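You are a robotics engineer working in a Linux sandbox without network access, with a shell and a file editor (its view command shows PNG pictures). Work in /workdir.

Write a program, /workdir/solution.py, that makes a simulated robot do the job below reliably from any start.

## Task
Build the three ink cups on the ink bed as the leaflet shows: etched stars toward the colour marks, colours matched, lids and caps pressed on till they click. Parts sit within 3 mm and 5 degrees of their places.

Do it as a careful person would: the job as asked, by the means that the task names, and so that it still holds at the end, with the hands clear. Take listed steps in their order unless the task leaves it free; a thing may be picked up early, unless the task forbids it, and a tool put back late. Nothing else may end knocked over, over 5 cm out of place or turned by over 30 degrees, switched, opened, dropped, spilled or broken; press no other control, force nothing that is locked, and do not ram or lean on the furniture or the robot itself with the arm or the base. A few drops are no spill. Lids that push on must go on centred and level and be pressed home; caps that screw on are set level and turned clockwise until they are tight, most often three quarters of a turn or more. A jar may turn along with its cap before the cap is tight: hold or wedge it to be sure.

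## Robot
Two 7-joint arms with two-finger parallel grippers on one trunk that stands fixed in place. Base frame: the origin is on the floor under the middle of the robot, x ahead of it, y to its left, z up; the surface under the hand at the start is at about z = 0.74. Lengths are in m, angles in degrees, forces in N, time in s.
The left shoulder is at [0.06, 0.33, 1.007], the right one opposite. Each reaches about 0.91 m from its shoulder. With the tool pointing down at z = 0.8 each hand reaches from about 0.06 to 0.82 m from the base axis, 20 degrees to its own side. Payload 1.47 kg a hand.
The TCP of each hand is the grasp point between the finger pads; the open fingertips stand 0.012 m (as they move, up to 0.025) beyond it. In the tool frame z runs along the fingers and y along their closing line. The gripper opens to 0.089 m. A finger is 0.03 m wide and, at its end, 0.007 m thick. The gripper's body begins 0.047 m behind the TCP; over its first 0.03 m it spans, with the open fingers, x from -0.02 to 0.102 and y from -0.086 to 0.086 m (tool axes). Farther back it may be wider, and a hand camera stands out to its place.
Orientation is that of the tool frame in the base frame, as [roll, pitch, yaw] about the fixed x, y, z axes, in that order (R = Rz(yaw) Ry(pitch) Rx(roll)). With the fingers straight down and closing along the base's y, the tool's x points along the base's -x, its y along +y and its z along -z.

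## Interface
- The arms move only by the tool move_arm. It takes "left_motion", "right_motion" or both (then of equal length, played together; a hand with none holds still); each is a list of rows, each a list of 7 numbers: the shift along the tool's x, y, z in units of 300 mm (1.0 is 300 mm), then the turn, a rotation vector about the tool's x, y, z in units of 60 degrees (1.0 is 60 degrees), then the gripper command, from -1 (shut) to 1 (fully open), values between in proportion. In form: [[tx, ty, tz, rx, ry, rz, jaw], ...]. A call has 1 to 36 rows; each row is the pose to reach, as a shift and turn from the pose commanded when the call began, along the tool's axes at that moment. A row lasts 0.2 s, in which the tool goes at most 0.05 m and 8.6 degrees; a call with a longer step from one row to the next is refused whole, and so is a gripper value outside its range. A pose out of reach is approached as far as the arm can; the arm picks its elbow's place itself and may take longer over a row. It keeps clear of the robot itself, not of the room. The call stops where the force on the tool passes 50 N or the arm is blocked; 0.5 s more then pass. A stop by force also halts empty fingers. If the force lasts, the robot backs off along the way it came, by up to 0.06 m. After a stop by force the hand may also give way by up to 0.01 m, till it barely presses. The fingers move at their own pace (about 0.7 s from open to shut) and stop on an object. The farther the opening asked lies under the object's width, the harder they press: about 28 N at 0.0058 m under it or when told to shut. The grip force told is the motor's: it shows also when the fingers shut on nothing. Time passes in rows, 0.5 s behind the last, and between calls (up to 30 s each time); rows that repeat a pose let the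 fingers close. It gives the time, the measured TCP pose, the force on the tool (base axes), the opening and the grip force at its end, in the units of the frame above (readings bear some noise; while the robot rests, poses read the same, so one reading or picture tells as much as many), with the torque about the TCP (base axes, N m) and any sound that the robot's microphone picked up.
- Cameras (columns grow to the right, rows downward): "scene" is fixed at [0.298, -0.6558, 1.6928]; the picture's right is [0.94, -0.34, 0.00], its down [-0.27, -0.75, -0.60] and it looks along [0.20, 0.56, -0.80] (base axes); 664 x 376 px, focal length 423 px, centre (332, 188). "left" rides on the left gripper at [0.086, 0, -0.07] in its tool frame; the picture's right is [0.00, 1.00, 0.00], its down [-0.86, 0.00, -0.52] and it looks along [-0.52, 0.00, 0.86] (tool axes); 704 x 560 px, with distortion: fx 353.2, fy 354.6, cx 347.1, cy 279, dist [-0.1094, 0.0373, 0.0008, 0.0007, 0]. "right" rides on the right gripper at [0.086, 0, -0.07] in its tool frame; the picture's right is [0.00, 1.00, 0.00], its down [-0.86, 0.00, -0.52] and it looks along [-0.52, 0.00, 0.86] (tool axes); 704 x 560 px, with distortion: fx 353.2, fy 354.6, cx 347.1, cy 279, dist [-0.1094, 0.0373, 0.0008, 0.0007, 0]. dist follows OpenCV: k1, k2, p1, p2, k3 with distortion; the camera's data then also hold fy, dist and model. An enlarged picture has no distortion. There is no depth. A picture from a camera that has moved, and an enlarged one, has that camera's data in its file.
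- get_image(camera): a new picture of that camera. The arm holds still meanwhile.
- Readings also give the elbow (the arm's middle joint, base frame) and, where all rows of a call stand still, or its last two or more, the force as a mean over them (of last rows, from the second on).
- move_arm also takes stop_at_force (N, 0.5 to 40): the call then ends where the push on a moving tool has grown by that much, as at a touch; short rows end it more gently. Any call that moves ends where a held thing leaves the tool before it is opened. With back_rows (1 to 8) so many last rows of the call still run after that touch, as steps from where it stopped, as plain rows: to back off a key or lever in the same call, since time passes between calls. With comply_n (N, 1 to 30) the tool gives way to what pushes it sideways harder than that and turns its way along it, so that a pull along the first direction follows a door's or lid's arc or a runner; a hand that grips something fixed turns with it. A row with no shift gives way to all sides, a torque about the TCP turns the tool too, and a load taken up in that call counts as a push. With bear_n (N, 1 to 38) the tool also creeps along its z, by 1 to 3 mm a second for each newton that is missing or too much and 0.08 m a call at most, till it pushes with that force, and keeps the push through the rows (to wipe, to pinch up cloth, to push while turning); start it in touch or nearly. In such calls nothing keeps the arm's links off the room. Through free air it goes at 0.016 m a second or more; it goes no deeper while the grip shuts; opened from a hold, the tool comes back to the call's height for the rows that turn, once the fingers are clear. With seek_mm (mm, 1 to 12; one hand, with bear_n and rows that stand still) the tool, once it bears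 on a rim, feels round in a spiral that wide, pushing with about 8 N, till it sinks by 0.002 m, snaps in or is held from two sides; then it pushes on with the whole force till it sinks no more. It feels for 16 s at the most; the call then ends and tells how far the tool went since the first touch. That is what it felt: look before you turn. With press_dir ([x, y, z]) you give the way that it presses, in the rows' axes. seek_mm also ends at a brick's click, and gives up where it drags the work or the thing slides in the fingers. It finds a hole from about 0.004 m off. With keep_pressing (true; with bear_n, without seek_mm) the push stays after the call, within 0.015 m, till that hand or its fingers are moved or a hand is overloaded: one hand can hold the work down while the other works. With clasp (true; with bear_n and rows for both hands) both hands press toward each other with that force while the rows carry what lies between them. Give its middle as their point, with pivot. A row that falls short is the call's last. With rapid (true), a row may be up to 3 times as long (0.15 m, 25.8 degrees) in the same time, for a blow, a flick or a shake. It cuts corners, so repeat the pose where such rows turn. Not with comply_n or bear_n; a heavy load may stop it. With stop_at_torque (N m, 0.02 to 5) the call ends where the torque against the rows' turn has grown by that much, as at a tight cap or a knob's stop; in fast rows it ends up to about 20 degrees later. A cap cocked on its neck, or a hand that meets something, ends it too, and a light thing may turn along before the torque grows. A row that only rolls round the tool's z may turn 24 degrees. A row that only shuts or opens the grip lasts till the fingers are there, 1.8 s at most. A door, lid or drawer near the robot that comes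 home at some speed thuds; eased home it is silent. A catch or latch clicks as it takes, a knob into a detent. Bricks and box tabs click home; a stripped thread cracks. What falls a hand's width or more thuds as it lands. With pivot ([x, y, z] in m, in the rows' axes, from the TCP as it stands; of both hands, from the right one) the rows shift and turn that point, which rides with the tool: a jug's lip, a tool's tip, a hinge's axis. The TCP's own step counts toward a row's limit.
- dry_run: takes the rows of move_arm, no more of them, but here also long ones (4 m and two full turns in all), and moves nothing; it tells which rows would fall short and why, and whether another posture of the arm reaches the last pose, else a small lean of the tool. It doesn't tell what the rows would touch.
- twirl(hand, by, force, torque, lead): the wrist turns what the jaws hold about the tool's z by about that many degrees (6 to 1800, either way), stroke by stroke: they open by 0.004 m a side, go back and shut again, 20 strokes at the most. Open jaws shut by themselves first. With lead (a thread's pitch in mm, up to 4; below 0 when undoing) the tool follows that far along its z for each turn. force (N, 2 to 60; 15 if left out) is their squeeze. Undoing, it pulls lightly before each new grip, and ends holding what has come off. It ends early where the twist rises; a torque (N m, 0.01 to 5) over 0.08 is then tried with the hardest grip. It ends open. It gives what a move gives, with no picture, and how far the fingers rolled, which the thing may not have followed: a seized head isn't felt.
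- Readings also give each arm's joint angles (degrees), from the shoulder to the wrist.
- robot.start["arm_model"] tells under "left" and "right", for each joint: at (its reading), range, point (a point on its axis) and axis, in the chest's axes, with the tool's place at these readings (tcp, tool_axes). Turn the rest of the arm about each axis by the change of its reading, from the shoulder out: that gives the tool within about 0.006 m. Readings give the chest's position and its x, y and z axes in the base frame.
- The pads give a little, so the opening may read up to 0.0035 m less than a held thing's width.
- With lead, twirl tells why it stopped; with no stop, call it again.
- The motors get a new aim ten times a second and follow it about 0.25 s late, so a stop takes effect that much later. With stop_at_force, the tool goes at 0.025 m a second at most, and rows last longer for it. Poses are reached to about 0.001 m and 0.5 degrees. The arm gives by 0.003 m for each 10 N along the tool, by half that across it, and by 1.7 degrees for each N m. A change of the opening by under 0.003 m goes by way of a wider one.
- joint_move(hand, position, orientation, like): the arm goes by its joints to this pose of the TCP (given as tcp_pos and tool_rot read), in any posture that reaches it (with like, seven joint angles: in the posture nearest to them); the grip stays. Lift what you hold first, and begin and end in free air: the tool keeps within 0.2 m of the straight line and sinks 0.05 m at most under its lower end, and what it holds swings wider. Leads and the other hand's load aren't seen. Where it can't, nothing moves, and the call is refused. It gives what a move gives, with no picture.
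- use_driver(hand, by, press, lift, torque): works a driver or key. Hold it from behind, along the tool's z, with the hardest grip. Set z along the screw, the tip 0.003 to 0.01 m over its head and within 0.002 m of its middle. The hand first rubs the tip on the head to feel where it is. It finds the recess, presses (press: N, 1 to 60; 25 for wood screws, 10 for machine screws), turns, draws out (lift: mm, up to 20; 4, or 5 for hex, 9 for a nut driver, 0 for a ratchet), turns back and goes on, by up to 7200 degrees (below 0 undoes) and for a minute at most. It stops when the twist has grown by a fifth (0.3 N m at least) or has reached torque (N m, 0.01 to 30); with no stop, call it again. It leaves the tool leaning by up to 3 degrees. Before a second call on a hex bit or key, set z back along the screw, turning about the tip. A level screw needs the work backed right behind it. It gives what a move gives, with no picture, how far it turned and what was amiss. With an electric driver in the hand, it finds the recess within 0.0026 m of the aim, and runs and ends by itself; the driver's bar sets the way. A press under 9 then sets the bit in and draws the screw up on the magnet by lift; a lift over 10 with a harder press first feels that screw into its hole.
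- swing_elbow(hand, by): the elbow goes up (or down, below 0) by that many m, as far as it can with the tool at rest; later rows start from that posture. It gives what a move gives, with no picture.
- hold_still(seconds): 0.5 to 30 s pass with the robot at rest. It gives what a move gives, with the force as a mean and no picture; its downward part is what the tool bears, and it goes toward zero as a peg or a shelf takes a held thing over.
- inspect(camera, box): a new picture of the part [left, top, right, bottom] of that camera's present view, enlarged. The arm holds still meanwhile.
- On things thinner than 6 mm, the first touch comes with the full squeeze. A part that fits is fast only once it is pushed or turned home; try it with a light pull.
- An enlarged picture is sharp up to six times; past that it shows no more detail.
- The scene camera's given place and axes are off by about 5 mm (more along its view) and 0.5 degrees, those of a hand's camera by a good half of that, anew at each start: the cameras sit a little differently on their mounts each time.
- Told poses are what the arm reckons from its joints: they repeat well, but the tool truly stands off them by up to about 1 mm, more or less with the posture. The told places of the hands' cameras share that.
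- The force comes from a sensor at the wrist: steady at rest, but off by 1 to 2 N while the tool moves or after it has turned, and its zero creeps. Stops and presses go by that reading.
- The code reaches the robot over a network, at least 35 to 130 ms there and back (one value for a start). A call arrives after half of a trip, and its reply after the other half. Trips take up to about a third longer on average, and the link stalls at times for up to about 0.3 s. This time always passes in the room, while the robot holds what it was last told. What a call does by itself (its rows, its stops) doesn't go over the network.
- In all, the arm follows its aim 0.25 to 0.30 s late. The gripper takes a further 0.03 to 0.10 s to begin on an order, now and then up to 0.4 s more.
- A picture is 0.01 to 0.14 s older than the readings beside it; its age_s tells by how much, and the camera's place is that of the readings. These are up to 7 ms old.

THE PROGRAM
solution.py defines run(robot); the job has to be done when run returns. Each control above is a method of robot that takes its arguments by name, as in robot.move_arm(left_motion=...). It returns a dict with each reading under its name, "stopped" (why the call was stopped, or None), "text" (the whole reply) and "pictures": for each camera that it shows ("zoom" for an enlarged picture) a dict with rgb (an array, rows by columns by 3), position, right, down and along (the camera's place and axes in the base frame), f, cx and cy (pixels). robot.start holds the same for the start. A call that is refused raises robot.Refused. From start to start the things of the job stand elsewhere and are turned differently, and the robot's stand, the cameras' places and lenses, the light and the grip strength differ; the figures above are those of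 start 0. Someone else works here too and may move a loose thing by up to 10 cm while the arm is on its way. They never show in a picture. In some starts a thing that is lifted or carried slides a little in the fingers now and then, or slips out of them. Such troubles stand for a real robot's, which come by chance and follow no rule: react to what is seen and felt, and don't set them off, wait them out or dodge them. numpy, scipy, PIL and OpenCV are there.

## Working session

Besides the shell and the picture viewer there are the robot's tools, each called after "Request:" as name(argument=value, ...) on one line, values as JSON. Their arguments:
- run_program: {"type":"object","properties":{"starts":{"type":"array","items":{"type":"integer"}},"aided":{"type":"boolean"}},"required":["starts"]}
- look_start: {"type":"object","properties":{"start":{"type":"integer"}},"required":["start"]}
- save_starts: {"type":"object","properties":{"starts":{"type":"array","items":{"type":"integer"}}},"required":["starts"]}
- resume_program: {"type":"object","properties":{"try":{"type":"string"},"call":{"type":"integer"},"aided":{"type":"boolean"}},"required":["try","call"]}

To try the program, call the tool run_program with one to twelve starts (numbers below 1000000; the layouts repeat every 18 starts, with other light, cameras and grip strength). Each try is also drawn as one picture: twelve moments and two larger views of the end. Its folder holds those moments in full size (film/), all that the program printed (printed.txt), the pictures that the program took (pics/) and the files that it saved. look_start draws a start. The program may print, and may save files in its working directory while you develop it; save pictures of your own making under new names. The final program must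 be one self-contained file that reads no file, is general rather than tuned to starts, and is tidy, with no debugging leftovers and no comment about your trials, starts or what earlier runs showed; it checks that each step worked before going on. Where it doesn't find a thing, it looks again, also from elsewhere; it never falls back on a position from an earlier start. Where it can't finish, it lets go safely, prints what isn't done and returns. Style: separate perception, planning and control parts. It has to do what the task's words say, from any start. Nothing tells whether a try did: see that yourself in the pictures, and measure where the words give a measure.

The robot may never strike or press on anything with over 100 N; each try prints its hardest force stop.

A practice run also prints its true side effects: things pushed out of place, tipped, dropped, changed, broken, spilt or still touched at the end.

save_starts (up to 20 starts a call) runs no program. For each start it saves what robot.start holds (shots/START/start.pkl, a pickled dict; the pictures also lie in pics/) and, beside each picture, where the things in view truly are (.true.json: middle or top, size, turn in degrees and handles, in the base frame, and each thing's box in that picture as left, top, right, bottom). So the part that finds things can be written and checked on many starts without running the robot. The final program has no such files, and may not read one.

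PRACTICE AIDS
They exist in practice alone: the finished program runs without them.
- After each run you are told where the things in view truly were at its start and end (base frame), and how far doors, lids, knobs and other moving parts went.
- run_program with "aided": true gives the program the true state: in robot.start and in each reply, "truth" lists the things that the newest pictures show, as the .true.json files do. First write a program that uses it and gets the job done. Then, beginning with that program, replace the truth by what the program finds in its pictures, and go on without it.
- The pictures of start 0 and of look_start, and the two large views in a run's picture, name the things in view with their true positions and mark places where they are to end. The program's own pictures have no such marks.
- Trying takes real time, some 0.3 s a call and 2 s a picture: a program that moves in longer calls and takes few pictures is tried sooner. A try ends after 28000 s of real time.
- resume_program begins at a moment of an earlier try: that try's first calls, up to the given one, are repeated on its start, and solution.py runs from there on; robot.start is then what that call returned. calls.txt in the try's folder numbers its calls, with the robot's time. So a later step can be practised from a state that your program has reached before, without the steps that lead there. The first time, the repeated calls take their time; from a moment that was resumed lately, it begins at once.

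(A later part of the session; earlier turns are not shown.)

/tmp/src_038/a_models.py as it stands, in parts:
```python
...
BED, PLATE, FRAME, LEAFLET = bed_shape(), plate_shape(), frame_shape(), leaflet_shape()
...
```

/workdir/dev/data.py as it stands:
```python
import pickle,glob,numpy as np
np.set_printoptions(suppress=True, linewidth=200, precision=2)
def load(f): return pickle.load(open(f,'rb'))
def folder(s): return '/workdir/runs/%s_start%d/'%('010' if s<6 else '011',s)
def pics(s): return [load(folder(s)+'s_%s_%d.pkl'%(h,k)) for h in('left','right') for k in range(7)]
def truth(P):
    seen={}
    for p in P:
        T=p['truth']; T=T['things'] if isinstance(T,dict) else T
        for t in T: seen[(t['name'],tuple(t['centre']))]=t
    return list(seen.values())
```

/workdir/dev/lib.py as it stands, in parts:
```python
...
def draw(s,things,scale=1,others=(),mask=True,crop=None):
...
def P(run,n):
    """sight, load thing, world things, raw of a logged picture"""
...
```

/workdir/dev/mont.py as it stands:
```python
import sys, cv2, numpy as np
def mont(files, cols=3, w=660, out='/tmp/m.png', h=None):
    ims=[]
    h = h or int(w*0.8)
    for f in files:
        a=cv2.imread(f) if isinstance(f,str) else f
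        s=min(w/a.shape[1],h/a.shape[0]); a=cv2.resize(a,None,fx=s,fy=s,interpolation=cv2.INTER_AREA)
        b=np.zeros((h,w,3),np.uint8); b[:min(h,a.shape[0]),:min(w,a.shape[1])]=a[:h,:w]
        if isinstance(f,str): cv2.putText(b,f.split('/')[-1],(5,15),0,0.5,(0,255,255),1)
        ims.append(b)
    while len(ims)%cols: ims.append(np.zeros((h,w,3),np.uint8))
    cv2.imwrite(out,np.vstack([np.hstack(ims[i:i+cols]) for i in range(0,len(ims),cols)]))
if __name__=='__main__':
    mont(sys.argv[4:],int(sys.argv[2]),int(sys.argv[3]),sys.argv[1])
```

```bash
cd /workdir; cat src/d_control.py | sed -n 1,420p
```

```text
# ============================================================================
# Control
# ============================================================================

class Trouble(Exception):
    """Something went wrong that another try may mend."""


class Cramped(Trouble):
    """The arm's joints kept it from a stance."""


class Stuck(Exception):
    """The job cannot be finished."""


class Arm:
    """One arm with its hand and camera. It takes true stances and speaks to the robot in told ones."""

    def __init__(self, robot, hand):
        start = robot.start
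        self.robot, self.hand, self.side = robot, hand, 1 if hand == 'left' else -1
        shoulder = start['chest position'] + np.dot(start['arm_model'][hand]['point'][0], start['chest axes'])
        self.reach = Reach(1000 * shoulder)
        wrist_turn = self.side * start[f'{hand}_joint angles'][6]
        self.aim = np.r_[0, 0, 0, self.reach.heading(1000 * np.array(start[f'{hand}_tcp_pos'])) + wrist_turn, 0, 0]
        self.note(start)
        self.aim = self.told            # the told stance that the robot was last sent to
        self.is_cramped = False         # whether its joints have kept it from a stance
        self.opening = FULL_OPENING     # what the fingers were last told
        self.load = None                # what they hold, with its pose in the tool's frame
        self.dropped = None             # what has slipped out of them, with its pose where that was
        self.eye = Eye(inverse(tool_pose(self.told)) @ camera_pose(start['pictures'][hand]))

    def note(self, reply):
        axes = Rotation.from_euler('xyz', reply[f'{self.hand}_tool_rot'], degrees=True).as_matrix()
        self.told = stance_of(pose_of(1000 * np.array(reply[f'{self.hand}_tcp_pos']), axes), self.aim[3])
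        self.width, self.joints = 1000 * reply[f'{self.hand}_grip_width'], reply[f'{self.hand}_joint angles']
        self.force = np.linalg.norm(reply[f'{self.hand}_contact_force'])

    def error(self, stance):
        return np.r_[self.eye.offset + attitude(*stance[3:]) @ self.eye.shift, 0, 0, 0]

    @property
    def stance(self):
        return self.told + self.error(self.told)

    @property
    def pose(self):
        return tool_pose(self.stance)

    @property
    def held(self):
        """What the hand holds, with its pose in the base frame."""
        return replace(self.load, pose=self.pose @ self.load.pose)

    @property
    def is_wound_up(self):
        """Whether the arm is far from a plain posture, in which alone its told poses have been calibrated."""
        return self.is_cramped or abs(self.joints[2]) > 95 or abs(self.joints[4]) > 120 or self.joints[5] < 5

    def send(self, path, **options):
        """One call through told stances; tells whether it was stopped."""
        start, jaw = self.aim, float(np.clip(2 * self.opening / FULL_OPENING - 1, -1, 1))
        rows = [[*(twist_of(inverse(tool_pose(start)) @ tool_pose(stance)) / np.repeat((300, 60), 3)).tolist(), jaw]
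                for stance in path]
        reply = self.robot.move_arm(**{f'{self.hand}_motion': rows}, **options)
        self.aim = path[-1]
        self.note(reply)
        if reply['stopped'] or 'bear_n' in options:
            self.aim = self.told
        if self.load is not None:
            self.load.clicked |= any(sound in str(reply.get('heard')) for sound in ('snap', 'click'))
            if self.width < 0.6 * GRIP_WIDTHS[self.load.shape] or 'left the tool' in reply['text']:
                path = np.array([start, *path])
                earlier = path[max(np.abs(path - self.told).sum(1).argmin() - 2, 0)]
                self.dropped = replace(self.load, pose=tool_pose(earlier + self.error(earlier)) @ self.load.pose)
                self.load = None
                raise Trouble(f'the {self.dropped} slipped out of the fingers')
        return bool(reply['stopped'])

    def move(self, stances):
        """Goes through the stances in free air and comes to rest."""
        goals = [stance - self.error(stance) for stance in stances]
        for _ in range(3):
            path = between([self.aim] + goals, 48, 8.4)[1:] + goals[-1:]
            for first in range(0, len(path), 36):
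                if self.send(path[first:first + 36]) or self.force > 12:
                    self.aim = self.told
                    raise Trouble('the hand was stopped on its way')
            miss, goals = self.told - self.aim, goals[-1:]
            if np.abs(miss).max() < 3:
                self.aim = self.aim + miss * np.repeat((0.5, 0.3), 3)
                return
            self.aim = self.told
            if np.abs(miss).max() > 25:
                break
        self.is_cramped = True
        raise Cramped('the hand fell short of its goal')

    def swing(self, stance):
        """Goes by its joints to a high stance, in a plain posture; tells whether it could."""
        goal, heading = stance - self.error(stance), self.reach.heading(stance)
        plain = [-self.side * heading, 0, 0, 120, 0, 60, self.side * wrapped(stance[3] - heading)]
        orientation = Rotation.from_matrix(attitude(*goal[3:])).as_euler('xyz', degrees=True)
        try:
            reply = self.robot.joint_move(hand=self.hand, position=(goal[:3] / 1000).tolist(),
                                          orientation=orientation.tolist(), like=[float(angle) for angle in plain])
        except self.robot.Refused:
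            return False
        self.aim, self.is_cramped = goal, False
        self.note(reply)
        if reply['stopped']:
            self.aim = self.told
        return not reply['stopped']

    def feel(self, stance, force=4.0):
        """Goes slowly to a stance, or till it touches something; tells whether it did."""
        start, goal = self.aim, stance - self.error(stance)
        touched = self.send(between([start, goal], 3, 2)[1:37] or [goal], stop_at_force=force)
        if touched:
            way = (goal - start)[:3]
            self.aim = start + (goal - start) * ((self.told - start)[:3] @ way) / (way @ way)
        return touched

    def press(self, force, path, **options):
        self.send(path, bear_n=force, press_dir=(-UP @ attitude(*self.aim[3:])).tolist(), **options)

    def bear(self, force, seek=None):
        """Presses down; with seek it feels round, so many mm wide, for a place to sink into."""
        self.press(force, [self.aim] * (3 if seek else 8), **({'seek_mm': seek} if seek else {}))

    def wipe(self, force, way):
        """Presses down and goes a level way so."""
        self.bear(force)
        self.press(force, between([self.aim, shifted(self.aim, way)], 3, 2)[1:], stop_at_force=2 * force)

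    def grip(self, opening):
        self.opening = opening
        self.send([self.aim])

    def release(self, opening):
        """Lets the load go; gives it with its pose in the base frame."""
        thing, self.load = self.held, None
        self.grip(opening)
        return thing

    def picture(self):
        return self.robot.get_image(camera=self.hand)['pictures'][self.hand]

    def look(self):
        sight = Sight(self.picture(), self.eye, self.width)
        self.told = stance_of(sight.told_tool, self.aim[3])
        return sight


class Builder:
    """Does the job step by step and checks each step."""
    ROUND = ((420, 420), (420, 130), (600, 130), (780, 130), (780, 420), (600, 420))
    TRIES = 20                  # carries that may go by without a step done

    def __init__(self, robot):
        self.arms = {hand: Arm(robot, hand) for hand in ('left', 'right')}
        self.world = self.planner = None
        self.working = None     # the arm that is not parked
        self.carry = None       # the carry that was begun last
        self.botched = set()    # steps whose part felt as if it were home and was not

    # Moving about

    def go(self, arm, stance, opening=None):
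        """Takes the working arm to a stance by a clear route."""
        widest = arm.width if arm.load else max(arm.width, opening or 0)
        if opening is not None and arm.load is None and self.planner.spare_room(arm.hand, arm.stance, widest) < 0:
            self.go(arm, self.planner.lookout(arm.hand, arm.stance, arm.width))
        route = self.planner.route(arm.hand, arm.stance, stance, widest, arm.load)
        if route is None:
            raise Trouble('there is no clear route')
        arm.opening = arm.opening if opening is None else opening
        arm.move(route)

    def travel(self, arm, stance, opening):
        """Takes an empty hand to a stance, in a plain posture and with the other one parked."""
        if self.working is not arm or arm.is_wound_up:
            self.park()
            self.working = arm
            arm.swing(self.planner.entry(arm.hand, stance))
        self.go(arm, stance, opening)

    def park(self):
        arm = self.working
        if arm is not None:
            try:
                self.go(arm, np.r_[arm.reach.parking[:3], arm.stance[3:]] if arm.is_cramped else arm.reach.parking)
            except Cramped:
                if arm.stance[2] < Planner.HIGH:
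                    raise
            if arm.is_wound_up and not arm.swing(arm.reach.parking):
                arm.move([arm.reach.parking])
        self.working = None

    def ease(self):
        """Gives room to the joints of a working arm that they have stopped."""
        arm = self.working
        if arm is not None and arm.is_cramped:
            with suppress(Cramped):
                self.go(arm, self.planner.first_clear(arm.hand, arm.reach.eased(arm.stance), arm.width, arm.load))

    def view(self, place, distance, turn, lean):
        """A picture of a place, taken by the hand that is better placed for it."""
        arm = min((arm for arm in self.arms.values() if not arm.eye.is_blind),
                  key=lambda arm: arm.reach.distance(place) - 120 * (arm is self.working))
        self.travel(arm, self.planner.outlook(arm.hand, place, distance, turn, lean), FULL_OPENING)
        return arm.look()

    def borrowed_look(self, arm, thing):
        """For a hand whose camera is blind, a picture of a thing that the other hand takes; else None."""
        return self.view(thing.middle, 220, 0, 10) if arm.eye.is_blind else None

    # Finding things

    @staticmethod
    def tour(arm, stances):
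        """Pictures from high stances, for as long as nothing is known of the table."""
        pictures = []
        for stance in map(arm.reach.drawn_in, [*stances, arm.reach.parking]):
            if not arm.swing(stance):
                arm.move([arm.reach.drawn_in(stance) for stance in between([arm.stance, stance], 48, 8.4)])
            if len(pictures) < len(stances):
                pictures.append(arm.picture())
        return pictures

    def touch_bed(self, arm):
        """Sets the shut fingertips on the floor of the bed's nearest pocket."""
        place, leans = carried(self.world.bed.pose, (0, arm.side * PITCH, 0)), np.arange(0, 51, 10)
        poses = np.array([pinch(place, 0, arm.reach.heading(place), lean) for lean in leans])
        stance = arm.reach.stance(poses[np.argmin(arm.reach.cost(poses) + (leans / 25) ** 2)])
        if not self.planner.can_stand(arm.hand, shifted(stance, UP), 0):
            return []
        self.travel(arm, shifted(stance, 20 * UP), 0.0)
        arm.feel(shifted(stance, -5 * UP), 3.0)
        arm.bear(3)
        if np.abs(arm.stance - stance).max() > 4:
            return []
        point = np.array([-FINGER_HALF_WIDTH if stance[4] > 5 else 0, 0, fingertip(0)])
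        return [Touch(arm.eye, tool_pose(arm.told), point)]

    def survey(self):
        """Looks the table over, calibrates the cameras and hands on the bed and takes stock."""
        def overhead(x, y):
            return viewpoint(np.array([x, y, TABLE_HEIGHT]), 0, 31, 320)

        def sights_from(arm, stances):
            return [Sight(picture, arm.eye, FULL_OPENING) for picture in self.tour(arm, stances)]

        arms, sights, angled = self.arms.values(), [], []
        for arm in arms:
            arm.move([arm.reach.parking])
        for arm in arms:
            pictures = self.tour(arm, [overhead(x, arm.side * y) for x, y in self.ROUND])
            arm.eye.adjust(pictures)
            sights += [Sight(picture, arm.eye, FULL_OPENING) for picture in pictures]
        bed = find_bed(sights)
        if bed is None:
            for arm in arms:
                sights += sights_from(arm, [viewpoint(np.array([x, 0, TABLE_HEIGHT]), 0, 25, 400) for x in (500, 700)])
            bed = find_bed(sights)
        if bed is None:
            raise Stuck('the ink bed was not found')
        for arm in arms:
            end, wing = carried(bed.pose, (0, arm.side * 50, 0)), bed.pose[1, 3] + arm.side * 450
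            stances = [overhead(x, wing) for x in (450, 720) if arm.side * wing > 500]
            stances += [viewpoint(end, arm.side * turn, lean, 240) for turn, lean in ((60, 8), (-20, 8), (-100, 15))]
            views = sights_from(arm, stances)
            sights, angled = sights + views[:-3], angled + views[-3:]
        self.map_out(bed, sights, angled, [])
        if self.planner.blind:
            sights += self.look_everywhere()
            self.map_out(bed, sights, angled, [])
        self.map_out(bed, sights, angled, [touch for arm in arms for touch in self.touch_bed(arm)])
        if self.world.wanting() or set(self.world.marks) != set(HUES):
            self.look_everywhere()

    def map_out(self, bed, sights, angled, touches):
        calibrate(bed, sights + angled, touches)
        self.world = World(bed, sights)
        blind = [hand for hand, arm in self.arms.items() if arm.eye.is_blind]
        self.planner = Planner({hand: arm.reach for hand, arm in self.arms.items()}, self.world, blind)

    def look_everywhere(self):
        """Looks the whole table over again, from other places than at first; gives the pictures."""
        world, sights = self.world, []
        for side in (1, -1):
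            for x, y in ((450, 500), (650, 500), (850, 400), (850, 130), (650, 170), (450, 170)):
                sights.append(self.view(np.array([x, world.bed.pose[1, 3] + side * y, world.table.z]), 340, 0, 25))
        world.review(sights)
        if not world.lost():
            world.restock(sights)
        world.marks = [new or old for new, old in zip(mark_colours(world.bed, sights), world.marks)]
        return sights

    def search_near(self, thing, turns, distance, bar=CLEAR):
        """Searches round the place where a thing was lost, for it and for others that are lost near there."""
        sights = [self.view(thing.middle, distance, turn, 10) for turn in turns]
        self.world.review(sights)
        for lost in self.world.lost():
            if gap(lost.pose, thing.pose) < 120:
                self.world.find(lost, sights, lost.middle + grid(2 * Hunt.TILE, 2 * Hunt.TILE), bar)

    def search(self, thing):
        """Searches for a lost thing: close by, from other sides, all over the table, and last for faint signs of it."""
        last_pose = thing.pose
        for turns, distance in (((0, 80, -80), 250), ((130, 40, -40, -130), 210)):
            if thing.lost:
                self.search_near(thing, turns, distance)
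        if thing.lost:
            places = grid(900, 2 * Hunt.TILE) + self.world.bed.middle
            self.world.find(thing, self.look_everywhere(), places[self.world.table.margin(places) > -Hunt.TILE])
            if not thing.lost:
                thing.lost = True
                self.search_near(thing, (0, 80, -80), 250, FAINT)
        if thing.lost:
            thing.pose = last_pose
            self.search_near(thing, (100, 20, -60), 200, FAINT)
        if thing.lost:
            raise Stuck(f'the {thing} was not found again')

    # Handling parts

    def come_over(self, arm, thing, stance, opening):
        """Takes a hand over a stance at a thing and looks; gives the stance for where the thing is seen."""
        pose, planned = tool_pose(stance), thing.pose
        sight = self.borrowed_look(arm, thing)
        self.travel(arm, self.planner.lookout(arm.hand, np.r_[stance[:4], max(stance[4], -15), 0], opening), opening)
        sight = sight or arm.look()
        self.world.review([sight])
        seen = self.world.sighting(thing, [sight])
        if seen is None or not bears_out(seen, thing):
            thing.lost = True
            self.planner.failed.append((arm.hand, pose))
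            raise Trouble(f'the {thing} is not where it was')
        thing.pose, thing.lost = seen.pose, False
        if thing.shape is CAP and thing.fallen and self.world.is_reversed(thing, sight):
            thing.pose = thing.reversed()
            raise Trouble('the cap stands the other way up')
        stance = stance_of(thing.pose @ inverse(planned) @ pose, stance[3])
        if self.world.lost() or not self.planner.can_stand(arm.hand, stance, opening, thing):
            raise Trouble(f'things have moved round the {thing}')
        return stance

    def draw_nearer(self, pull):
        """Slides a plate along the table; it is then searched for like a lost one."""
        arm, plate = self.arms[pull.hand], pull.thing
        press = self.come_over(arm, plate, pull.press, 0.0)
        self.go(arm, shifted(press, 10 * UP))
        plate.lost = True
        if arm.feel(shifted(press, -4 * UP), 3.0):
            arm.wipe(10, pull.way)
            plate.pose = pose_of(pull.way) @ plate.pose
        arm.move([shifted(arm.stance, 35 * UP)])

    def take(self, carry):
        """Picks a thing up; gives the arm that holds it."""
        arm, thing, grip = self.arms[carry.hand], carry.thing, carry.grip
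        pick = self.come_over(arm, thing, arm.reach.stance(carry.pick), grip.opening)
        self.planner.failed.append((arm.hand, carry.pick))      # till it has worked
        self.go(arm, approach_to(pick, thing, grip))
        arm.feel(shifted(pick, -grip.sink * UP))
        if arm.stance[2] - pick[2] > 3:
            thing.lost = True
            raise Trouble(f'the fingers met something over the {thing}')
        arm.grip(0.0)
        if not grip.is_shut_on_it(arm.width):
            thing.lost = True
            arm.grip(grip.opening)
            raise Trouble(f'the fingers did not shut on the {thing}')
        self.planner.failed.pop()
        slid = (inverse(arm.pose) @ tool_pose(pick))[:3, 3] * [1, 0, 1]
        arm.load = replace(thing, pose=pose_of(slid) @ inverse(grip.hold), clicked=False)
        self.world.things.remove(thing)
        return arm

    def look_with_load(self, arm, stance):
        """Carries the load to a stance and measures how it is held; gives the picture."""
        self.go(arm, stance)
        sight = arm.look()
        arm.load.pose = inverse(arm.pose) @ held_pose(arm.held, sight)
        return sight

    def set_down(self, arm, carry):
        """Sets the load down on the table."""
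        put, table = arm.reach.stance(carry.put), self.world.table
        self.look_with_load(arm, self.planner.first_clear(arm.hand, put, arm.width, arm.load))
        put = stance_to_hold(arm.load, carry.goal.pose, put)
        if not self.planner.can_stand(arm.hand, shifted(put, 3 * UP), carry.grip.opening):
            raise Trouble(f'the {arm.load} sits badly in the fingers')
        self.go(arm, shifted(put, 12 * UP))
        arm.feel(shifted(put, -4 * UP))
        thing = arm.release(carry.grip.opening)
        thing.pose, thing.lost = thing.at_rest(table.z), self.world.is_astray(thing)
        self.world.things.append(thing)

    def insert(self, arm, step, put, leeway):
        """Lowers the load into its seat and presses it home; tells whether it got there."""
        def height():
            return (arm.held.pose - tool_pose(put) @ arm.load.pose)[2, 3]

        def is_home():
            return arm.load.clicked if step.shape in CLICKING else step.is_felt_home(touch, height(), leeway)

        self.go(arm, shifted(put, (step.lead + 10) * UP))
        if not arm.feel(shifted(put, (step.catch + 2.5) * UP)):
            arm.feel(shifted(put, (put - arm.stance)[:3] * [1, 1, 0] - 3 * UP))
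        touch = height()
        if touch > step.catch + 3.5:
            return False
        for force, seek in ((5, None), (7, 3), (7, 4)):
            if not is_home() or step in self.botched and seek != 4:
```

```bash
cd /workdir; sed -n 420,545p src/d_control.py; sed -n 555,590p src/b_perception.py
```

```text
            if not is_home() or step in self.botched and seek != 4:
                arm.bear(force, seek)
        if step.shape in CLICKING:
            for force in (12, 18, 25)[:3 if step.shape is LID else 2]:
                if not is_home() and height() < step.catch - 1.5 + leeway:
                    arm.bear(force)
        if is_home() and height() > 1.3:
            arm.bear(5)
        return is_home()

    def centre(self, arm, lid):
        """Eases a finished cup, which the hand holds by its cap, back to the middle of its play."""
        goal = arm.stance
        for _ in range(4):
            drift = self.world.drift(lid, arm.look(), arm.held)
            goal = shifted(goal, -0.8 * drift)
            if np.linalg.norm(drift) < 1.1 or arm.feel(goal):
                break

    def fit(self, arm, carry):
        """Fits the load into its seat, lets go and looks at how it sits there."""
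        step, put, opening = carry.step, arm.reach.stance(carry.put), carry.grip.opening
        for leeway in (0, 0.4, 0.8, 1.2):
            sight = self.look_with_load(arm, self.planner.lookout(arm.hand, put, arm.width, arm.load))
            seat = self.world.seat_shown(step, sight, arm.held)
            put = stance_to_hold(arm.load, seat, put)
            if not self.planner.can_stand(arm.hand, put, opening):
                raise Trouble(f'the {arm.load} sits badly in the fingers')
            if self.insert(arm, step, put, leeway):
                break
        else:
            self.planner.failed.append((arm.hand, carry.put))
            raise Trouble(f'the {arm.load} did not go home')
        if step.shape is CAP:
            self.centre(arm, self.world.seated[step.base_key])
        seat = self.world.seat_of(step)
        thing = replace(arm.release(opening), pose=seat, lost=True)
        self.world.things.append(thing)
        self.go(arm, self.planner.lookout(arm.hand, arm.stance, opening))
        sights = [self.borrowed_look(arm, thing) or arm.look()]
        seen = self.world.sighting(thing, sights, 9.0, 3.0)
        if seen is not None and settle(seen, sights, self.world.others(thing)) and seen.score > CLEAR:
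            if step.is_done_by(seen, seat, 2.0):
                return self.world.add_to_work(thing, step)
        self.botched.add(step)
        raise Trouble(f'the {thing} does not look seated')

    def empty_hand(self):
        """Sets down what a hand still holds after some trouble, and notes what it has dropped."""
        self.ease()
        arm = self.working
        if arm is not None and arm.load is not None:
            hold = inverse(arm.load.pose)
            carry = self.planner.way_out(arm.hand, arm.held, replace(self.carry.grip, hold=hold))
            if carry is None:
                raise Stuck(f'there is no room to set the {arm.load} down')
            self.set_down(arm, carry)
        if arm is not None and arm.dropped is not None:
            self.world.things.append(replace(arm.dropped, lost=True))
            arm.dropped = None

    def advance(self, stages):
        """Puts right what has gone wrong and makes the next carry."""
        world = self.world
        self.empty_hand()
        while world.lost():
            self.search(world.lost()[0])
        for step in stages[0]:
            for part in world.parts_for(step):
                if step.is_done_by(part, world.seat_of(step), 1.0):
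                    return world.add_to_work(part, step)
        if not all(map(world.parts_for, stages[0])):
            self.look_everywhere()
            if not world.lost() and not all(map(world.parts_for, stages[0])):
                raise Stuck(f'a {stages[0][0].shape.name} is missing')
            return
        self.carry = self.planner.next_carry(stages)
        if self.carry is None:
            pull = self.planner.next_pull()
            if pull is None:
                raise Stuck(f'no hand can bring {self.planner.next_step(stages[0])}')
            return self.draw_nearer(pull)
        finish = self.set_down if self.carry.step is None else self.fit
        finish(self.take(self.carry), self.carry)

    def build(self):
        self.survey()
        while stages_left(self.world.seated):
            done = len(self.world.seated)
            for _ in range(self.TRIES):
                try:
                    self.advance(stages_left(self.world.seated))
                except Trouble as trouble:
                    print(f'Trying again: {trouble}.')
                if len(self.world.seated) > done:
                    break
            else:
                raise Stuck('too many tries have failed')

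    def withdraw(self):
        """Leaves both hands empty and clear of the work."""
        arm = self.working
        for _ in range(3):
            try:
                self.empty_hand()
                return self.park()
            except (Trouble, Stuck):
                if arm.load is not None:
                    arm.feel(shifted(arm.stance, -100 * UP))
                    self.world.things.append(arm.release(min(arm.width + PLAY, FULL_OPENING)))

    def undone(self):
        return [str(step) for stage in stages_left(self.world.seated if self.world else ()) for step in stage]


def run(robot):
    builder = Builder(robot)
    for task in builder.build, builder.withdraw:
        try:
            task()
        except (Stuck, Trouble, robot.Refused) as reason:
            print(f'Stopped: {reason}.')
    undone = builder.undone()
    print('Not done: ' + ', '.join(undone) + '.' if undone else 'All three ink cups are built.')
                break
        return thing if merit > 0 else None


def fit_held(thing, sight, swung, span, swing):
    """Fits a thing between the pads, where it can have slid and swung but not moved across; gives it as fitted."""
    frame = sight.tool @ pose_of((0, 0, 15))
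    forward, _, along = frame[:3, :3].T
    thing = replace(thing, pose=nudge(np.r_[0, 0, 0, 0, swung, 0], frame) @ thing.pose, score=0.0)
    turns = [nudge(np.r_[0, 0, 0, 0, angle, 0], frame)
             for angle in np.linspace(-swing, swing, 2 * int(swing * thing.shape.radius / 90) + 5)]
    shifts = grid(span, min(span / 10, 1.0), forward, along)
    traces = traces_of(thing, [sight])
    if traces:
        slide(thing, traces, shifts[np.abs(shifts @ along) < 16], turns, reluctance=12.0)
        traces = traces_of(thing, [sight])
    if traces:
        freedom = 1.0, 0.4, 0.5, 0.3, 1.5, 0.001 if thing.shape.is_round else 0.5
        refine(thing, traces, frame, freedom, (1, 0.6, 0.4, 0.3, 0.3))
    return thing


def held_pose(thing, sight):
    """The pose of a thing between the pads, tried ever farther from its last one."""
    wide = max(16, thing.shape.radius / 2)
    for starts, span, swing in (([0], 6, 9), ([0], wide, 45), ([-60, 60], wide, 30)):
        seen = max((fit_held(thing, sight, swung, span, swing) for swung in starts), key=lambda seen: seen.score)
        if seen.score > CLEAR:
            return seen.pose
    return thing.pose


def twist_change(source, target):
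    """The matrix that takes a twist from one frame's axes into another's."""
    relative = inverse(target) @ source
    turn, lever = relative[:3, :3], np.cross(np.eye(3), relative[:3, 3])
```

```bash
cd /workdir; ls runs/048_start33 runs/048_start33/pics | head -80; cat dev/lg.sh; cat dev/lib.py | head -60; cat dev/v.py; tail -30 runs/048_start33/printed.txt | cut -c1-220
```

```text
runs/048_start33:
calls.txt
film
film.png
log.txt
p001.pkl
p002.pkl
p003.pkl
p004.pkl
p005.pkl
p006.pkl
p007.pkl
p008.pkl
p009.pkl
p010.pkl
p011.pkl
p012.pkl
p013.pkl
p014.pkl
p015.pkl
p016.pkl
p017.pkl
p018.pkl
p019.pkl
p020.pkl
p021.pkl
p022.pkl
p023.pkl
p024.pkl
p025.pkl
p026.pkl
p027.pkl
p028.pkl
p029.pkl
p030.pkl
p031.pkl
p032.pkl
p033.pkl
p034.pkl
p035.pkl
p036.pkl
p037.pkl
p038.pkl
p039.pkl
p040.pkl
p041.pkl
p042.pkl
p043.pkl
p044.pkl
p045.pkl
p046.pkl
p047.pkl
p048.pkl
p049.pkl
p050.pkl
p051.pkl
p052.pkl
p053.pkl
p054.pkl
p055.pkl
pics
printed.txt
solution.py

runs/048_start33/pics:
000_left.json
000_left.png
000_right.json
000_right.png
000_scene.json
000_scene.png
006_left.json
006_left.png
008_left.json
008_left.png
011_left.json
011_left.png
013_left.json
013_left.png
015_left.json
#!/bin/bash
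# lg.sh rundir from to : log lines between call numbers, short
awk -v a=$2 -v b=$3 '{c=substr($3,2)+0; if (c>=a && c<=b) print}' /workdir/runs/$1/log.txt | sed -E 's/^ *([0-9.]+) +[0-9]+s /\1 /; s/ +/ /g; s/q \[[^]]*\] //; s/; the commanded pose is now the measured one//' | cut -c1-${4:-330}
import sys,glob; sys.path.insert(0,'/workdir/dev')
for _f in sorted(glob.glob('/workdir/src/[a-y]_*.py')): exec(compile(open(_f).read(),_f,'exec'),globals())
from data import *
from mont import mont
import time
def eye_of(p):
    h=p['hand']; r=p['rep']; T=pose_of(np.array(r[h+'_tcp_pos'])*1000,Rotation.from_euler('xyz',r[h+'_tool_rot'],degrees=True).as_matrix())
    return Eye(inverse(T)@camera_pose(p))
def sights_of(P,eyes=None):
    eyes={} if eyes is None else eyes
    for h in {p['hand'] for p in P}-set(eyes):
        Q=[p for p in P if p['hand']==h]; eyes[h]=eye_of(Q[0]); eyes[h].adjust(Q)
    return [Sight(p,eyes[p['hand']],p['rep'][p['hand']+'_grip_width']*1000) for p in P],eyes
def draw(s,things,scale=1,others=(),mask=True,crop=None):
    im=cv2.resize(np.clip(s.image,0,255).astype(np.uint8)[:,:,::-1],None,fx=scale,fy=scale,interpolation=cv2.INTER_CUBIC)
    if mask: cv2.drawContours(im,cv2.findContours(cv2.resize(s.clear,None,fx=scale,fy=scale,interpolation=0),cv2.RETR_LIST,cv2.CHAIN_APPROX_SIMPLE)[0],-1,(255,0,255),1)
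    U=[]
    for t in things:
        tr=Trace(s,t,others)
        if not len(tr.edges): continue
        u=(tr.lay(t.pose)[1]+0.5)*scale-0.5; w=tr.match(t.pose,0.4)[3]; U.append(u)
        for a,b in zip(u,w): cv2.circle(im,tuple(int(x*16) for x in a),14,(0,255,0) if b>0.3 else (0,0,255),-1,cv2.LINE_AA,4)
        if crop is None: cv2.putText(im,'%s %.2f'%(t,t.score),tuple(int(x) for x in u.min(0)),0,0.45,(0,255,255),1)
    if crop is not None and U:
        U=np.vstack(U); a=np.maximum(U.min(0)-crop,0).astype(int); b=(U.max(0)+crop).astype(int); im=im[a[1]:b[1],a[0]:b[0]].copy()
        cv2.putText(im,'%.2f'%things[0].score,(2,14),0,0.5,(0,255,255),1)
    return im

import pickle
SH={s.name:s for s in (BED,PLATE,FRAME,LEAFLET,RING,BARREL,CORE,LID,CAP)}
def rundir(r):
    return r if '/' in str(r) else sorted(glob.glob('/workdir/runs/%s*'%r))[0]
def P(run,n):
    """sight, load thing, world things, raw of a logged picture"""
    d=pickle.load(open('%s/p%03d.pkl'%(rundir(run),n),'rb')); d['rgb']=cv2.imdecode(d['rgb'],1)
    e=Eye(d['eye']['told_mount']); e.__dict__.update(d['eye'])
    s=Sight(d,e,d['width'])
    things=[Thing(SH[t[0]],t[1],t[2],1.0,t[3],t[4]) for t in d['things'] or []]
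    load=d['load'] and Thing(SH[d['load'][0]],s.tool@d['load'][1])
    return s,load,things,d
# v.py run n1 n2 ... : draws the logged pictures with the models
from lib import *
ims=[]
sc=float(sys.argv[2])
for n in sys.argv[3:]:
    s,load,things,d=P(sys.argv[1],int(n))
    if load: fit_held(load,s,6,9)
    all_=[t for t in things if not t.lost]+([load] if load else [])
    im=draw(s,all_,sc,all_); cv2.putText(im,n,(5,20),0,0.7,(0,255,255),2); ims.append(im)
mont(ims,2 if len(ims)>1 else 1,ims[0].shape[1],'/tmp/m.png')
[383 c177] Trying again: the frame sits badly in the fingers.
[383 c177] Stopped: there is no room to set the frame down.
[398 c180] Not done: the frame, the ring of the left cup, the ring of the middle cup, the ring of the right cup, the barrel of the left cup, the barrel of the middle cup, the barrel of the right cup, the core of the left
```

```bash
cd /workdir/dev; cat > t60.py <<'EOF'
from lib import *
ims=[]
for n in (54,55):
    s,load,things,d=P('048_start33',n)
    all_=[t for t in things if not t.lost]+([load] if load else [])
    im=draw(s,[load] if load else [t for t in things if t.shape is FRAME],1.0,all_); ims.append(im)
mont(ims,2,ims[0].shape[1],'/tmp/m.png')
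EOF
OMP_NUM_THREADS=1 python3 t60.py; ./lg.sh 048_start33 168 181 260
```

```text
366.3 c168 l 1 [ 646.3 -111.1 783.1 -0.1 8.9 -0.7] dev [-0.1 0.1 -0.2] w67.7 F [0. 0.2 0.3] e1095 dt1.5 
367.7 c169 l 4 [ 645.8 -110.9 868.2 -0.1 9. -0.7] dev [-0.5 0.2 0.1] w67.7 F [ 0. -0.1 0.2] e1120 dt1.4 
367.7 c170 picture 53
367.7 c170 seen plate [ 650.2 -110.9 755.4] 0.90 0.0 [-0.5 0.9]
367.7 c170 SITS plate True [-0.5 1. -0.1 0.5 0.2 -0. ] score 0.90 2.0
367.7 c170 PLAN 0.2s
367.7 c170 take frame [ 780.5 -105.6 739.4] left cost 20.4 pick [809.6 -37. 773.7 -99. 40. 36. ] put [ 706.5 -126.6 805.8 -90. 40. -0. ] the frame slant 0 -> 0 w5
372.6 c171 l 19 [729.2 2.9 859. -98.8 40.2 -0.2] dev [0. 0.6 0.3] w16.3 F [-0.1 0. 0.5] e1067 dt4.9 
372.6 c172 picture 54
372.6 c172 seen frame [ 780.5 -105.6 739.4] 0.89 0.0 [ 0.1 -0.3]
375.0 c173 l 8 [809.9 -37.8 800.3 -98.8 40.3 36.2] dev [ 0.2 -0.4 0.4] w16.3 F [0. 1. 0.9] e1022 dt2.4 
378.0 c174 l 10 {'stop_at_force': 4.0} [810. -37.7 774.1 -98.8 40.3 36.2] dev [ 0.3 -0.3 3.5] w16.3 F [0.2 0.1 0.7] e1003 dt3.0 STOP 
379.0 c175 l 1 [810. -37.5 775.3 -98.6 40.3 36. ] dev [ 0.3 -0.1 1.2] w9.5 F [ 0.9 -0.6 2.5] e1003 dt1.0 
382.6 c176 l 11 [705.9 -76.6 850.7 -90.4 40.1 0.2] dev [-0.6 -0.4 -0.1] w6.5 F [ 0.7 -0.7 -1.9] e1100 dt3.6 
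382.6 c177 picture 55
382.6 c177 held frame False 0.10 [ 0.1 0.1 1.8 -0.1 1. 0.2]
382.6 c177 held frame False 0.17 [36.4 -0.1 3.1 0.1 -0.1 -0.2]
382.6 c177 held frame False 0.10 [ 5.3 0. 4.1 -0. -62.5 -0.1]
382.6 c177 held frame True 0.48 [-23.8 0.1 -8.8 0.2 85.8 -0.1]
382.6 c177 seat [ 0.1 -0.2 -0. -0. -0. 0.1]
382.6 c177 PRINT Trying again: the frame sits badly in the fingers.
382.6 c177 PRINT Stopped: there is no room to set the frame down.
391.4 c178 l 34 {'stop_at_force': 4.0} [706.9 -76. 811.4 -90.2 40.2 0.2] dev [ 0.4 -0.9 61. ] w5.3 F [ 0.3 -0.1 -0.3] e1081 dt8.8 STOP 
392.5 c179 l 1 [706.1 -75.4 811.7 -90.2 40.1 0.2] dev [-0.2 0.5 0.3] w16.8 F [-0.1 -0.1 0. ] e1083 dt1.1 
398.2 c180 l 25 [348.8 429. 999.9 0.2 10.1 0. ] dev [-1.1 0.1 -0.1] w16.8 F [-0.3 -0.4 -0.3] e1254 dt5.7 
398.2 c180 PRINT Not done: the frame, the ring of the left cup, the ring of the middle cup, the ring of the right cup, the barrel of the left cup, the barrel of the middle cup, the barrel of the right cup, the core of the left cup, the core of the middle cup, 
398.2 c180 END
```

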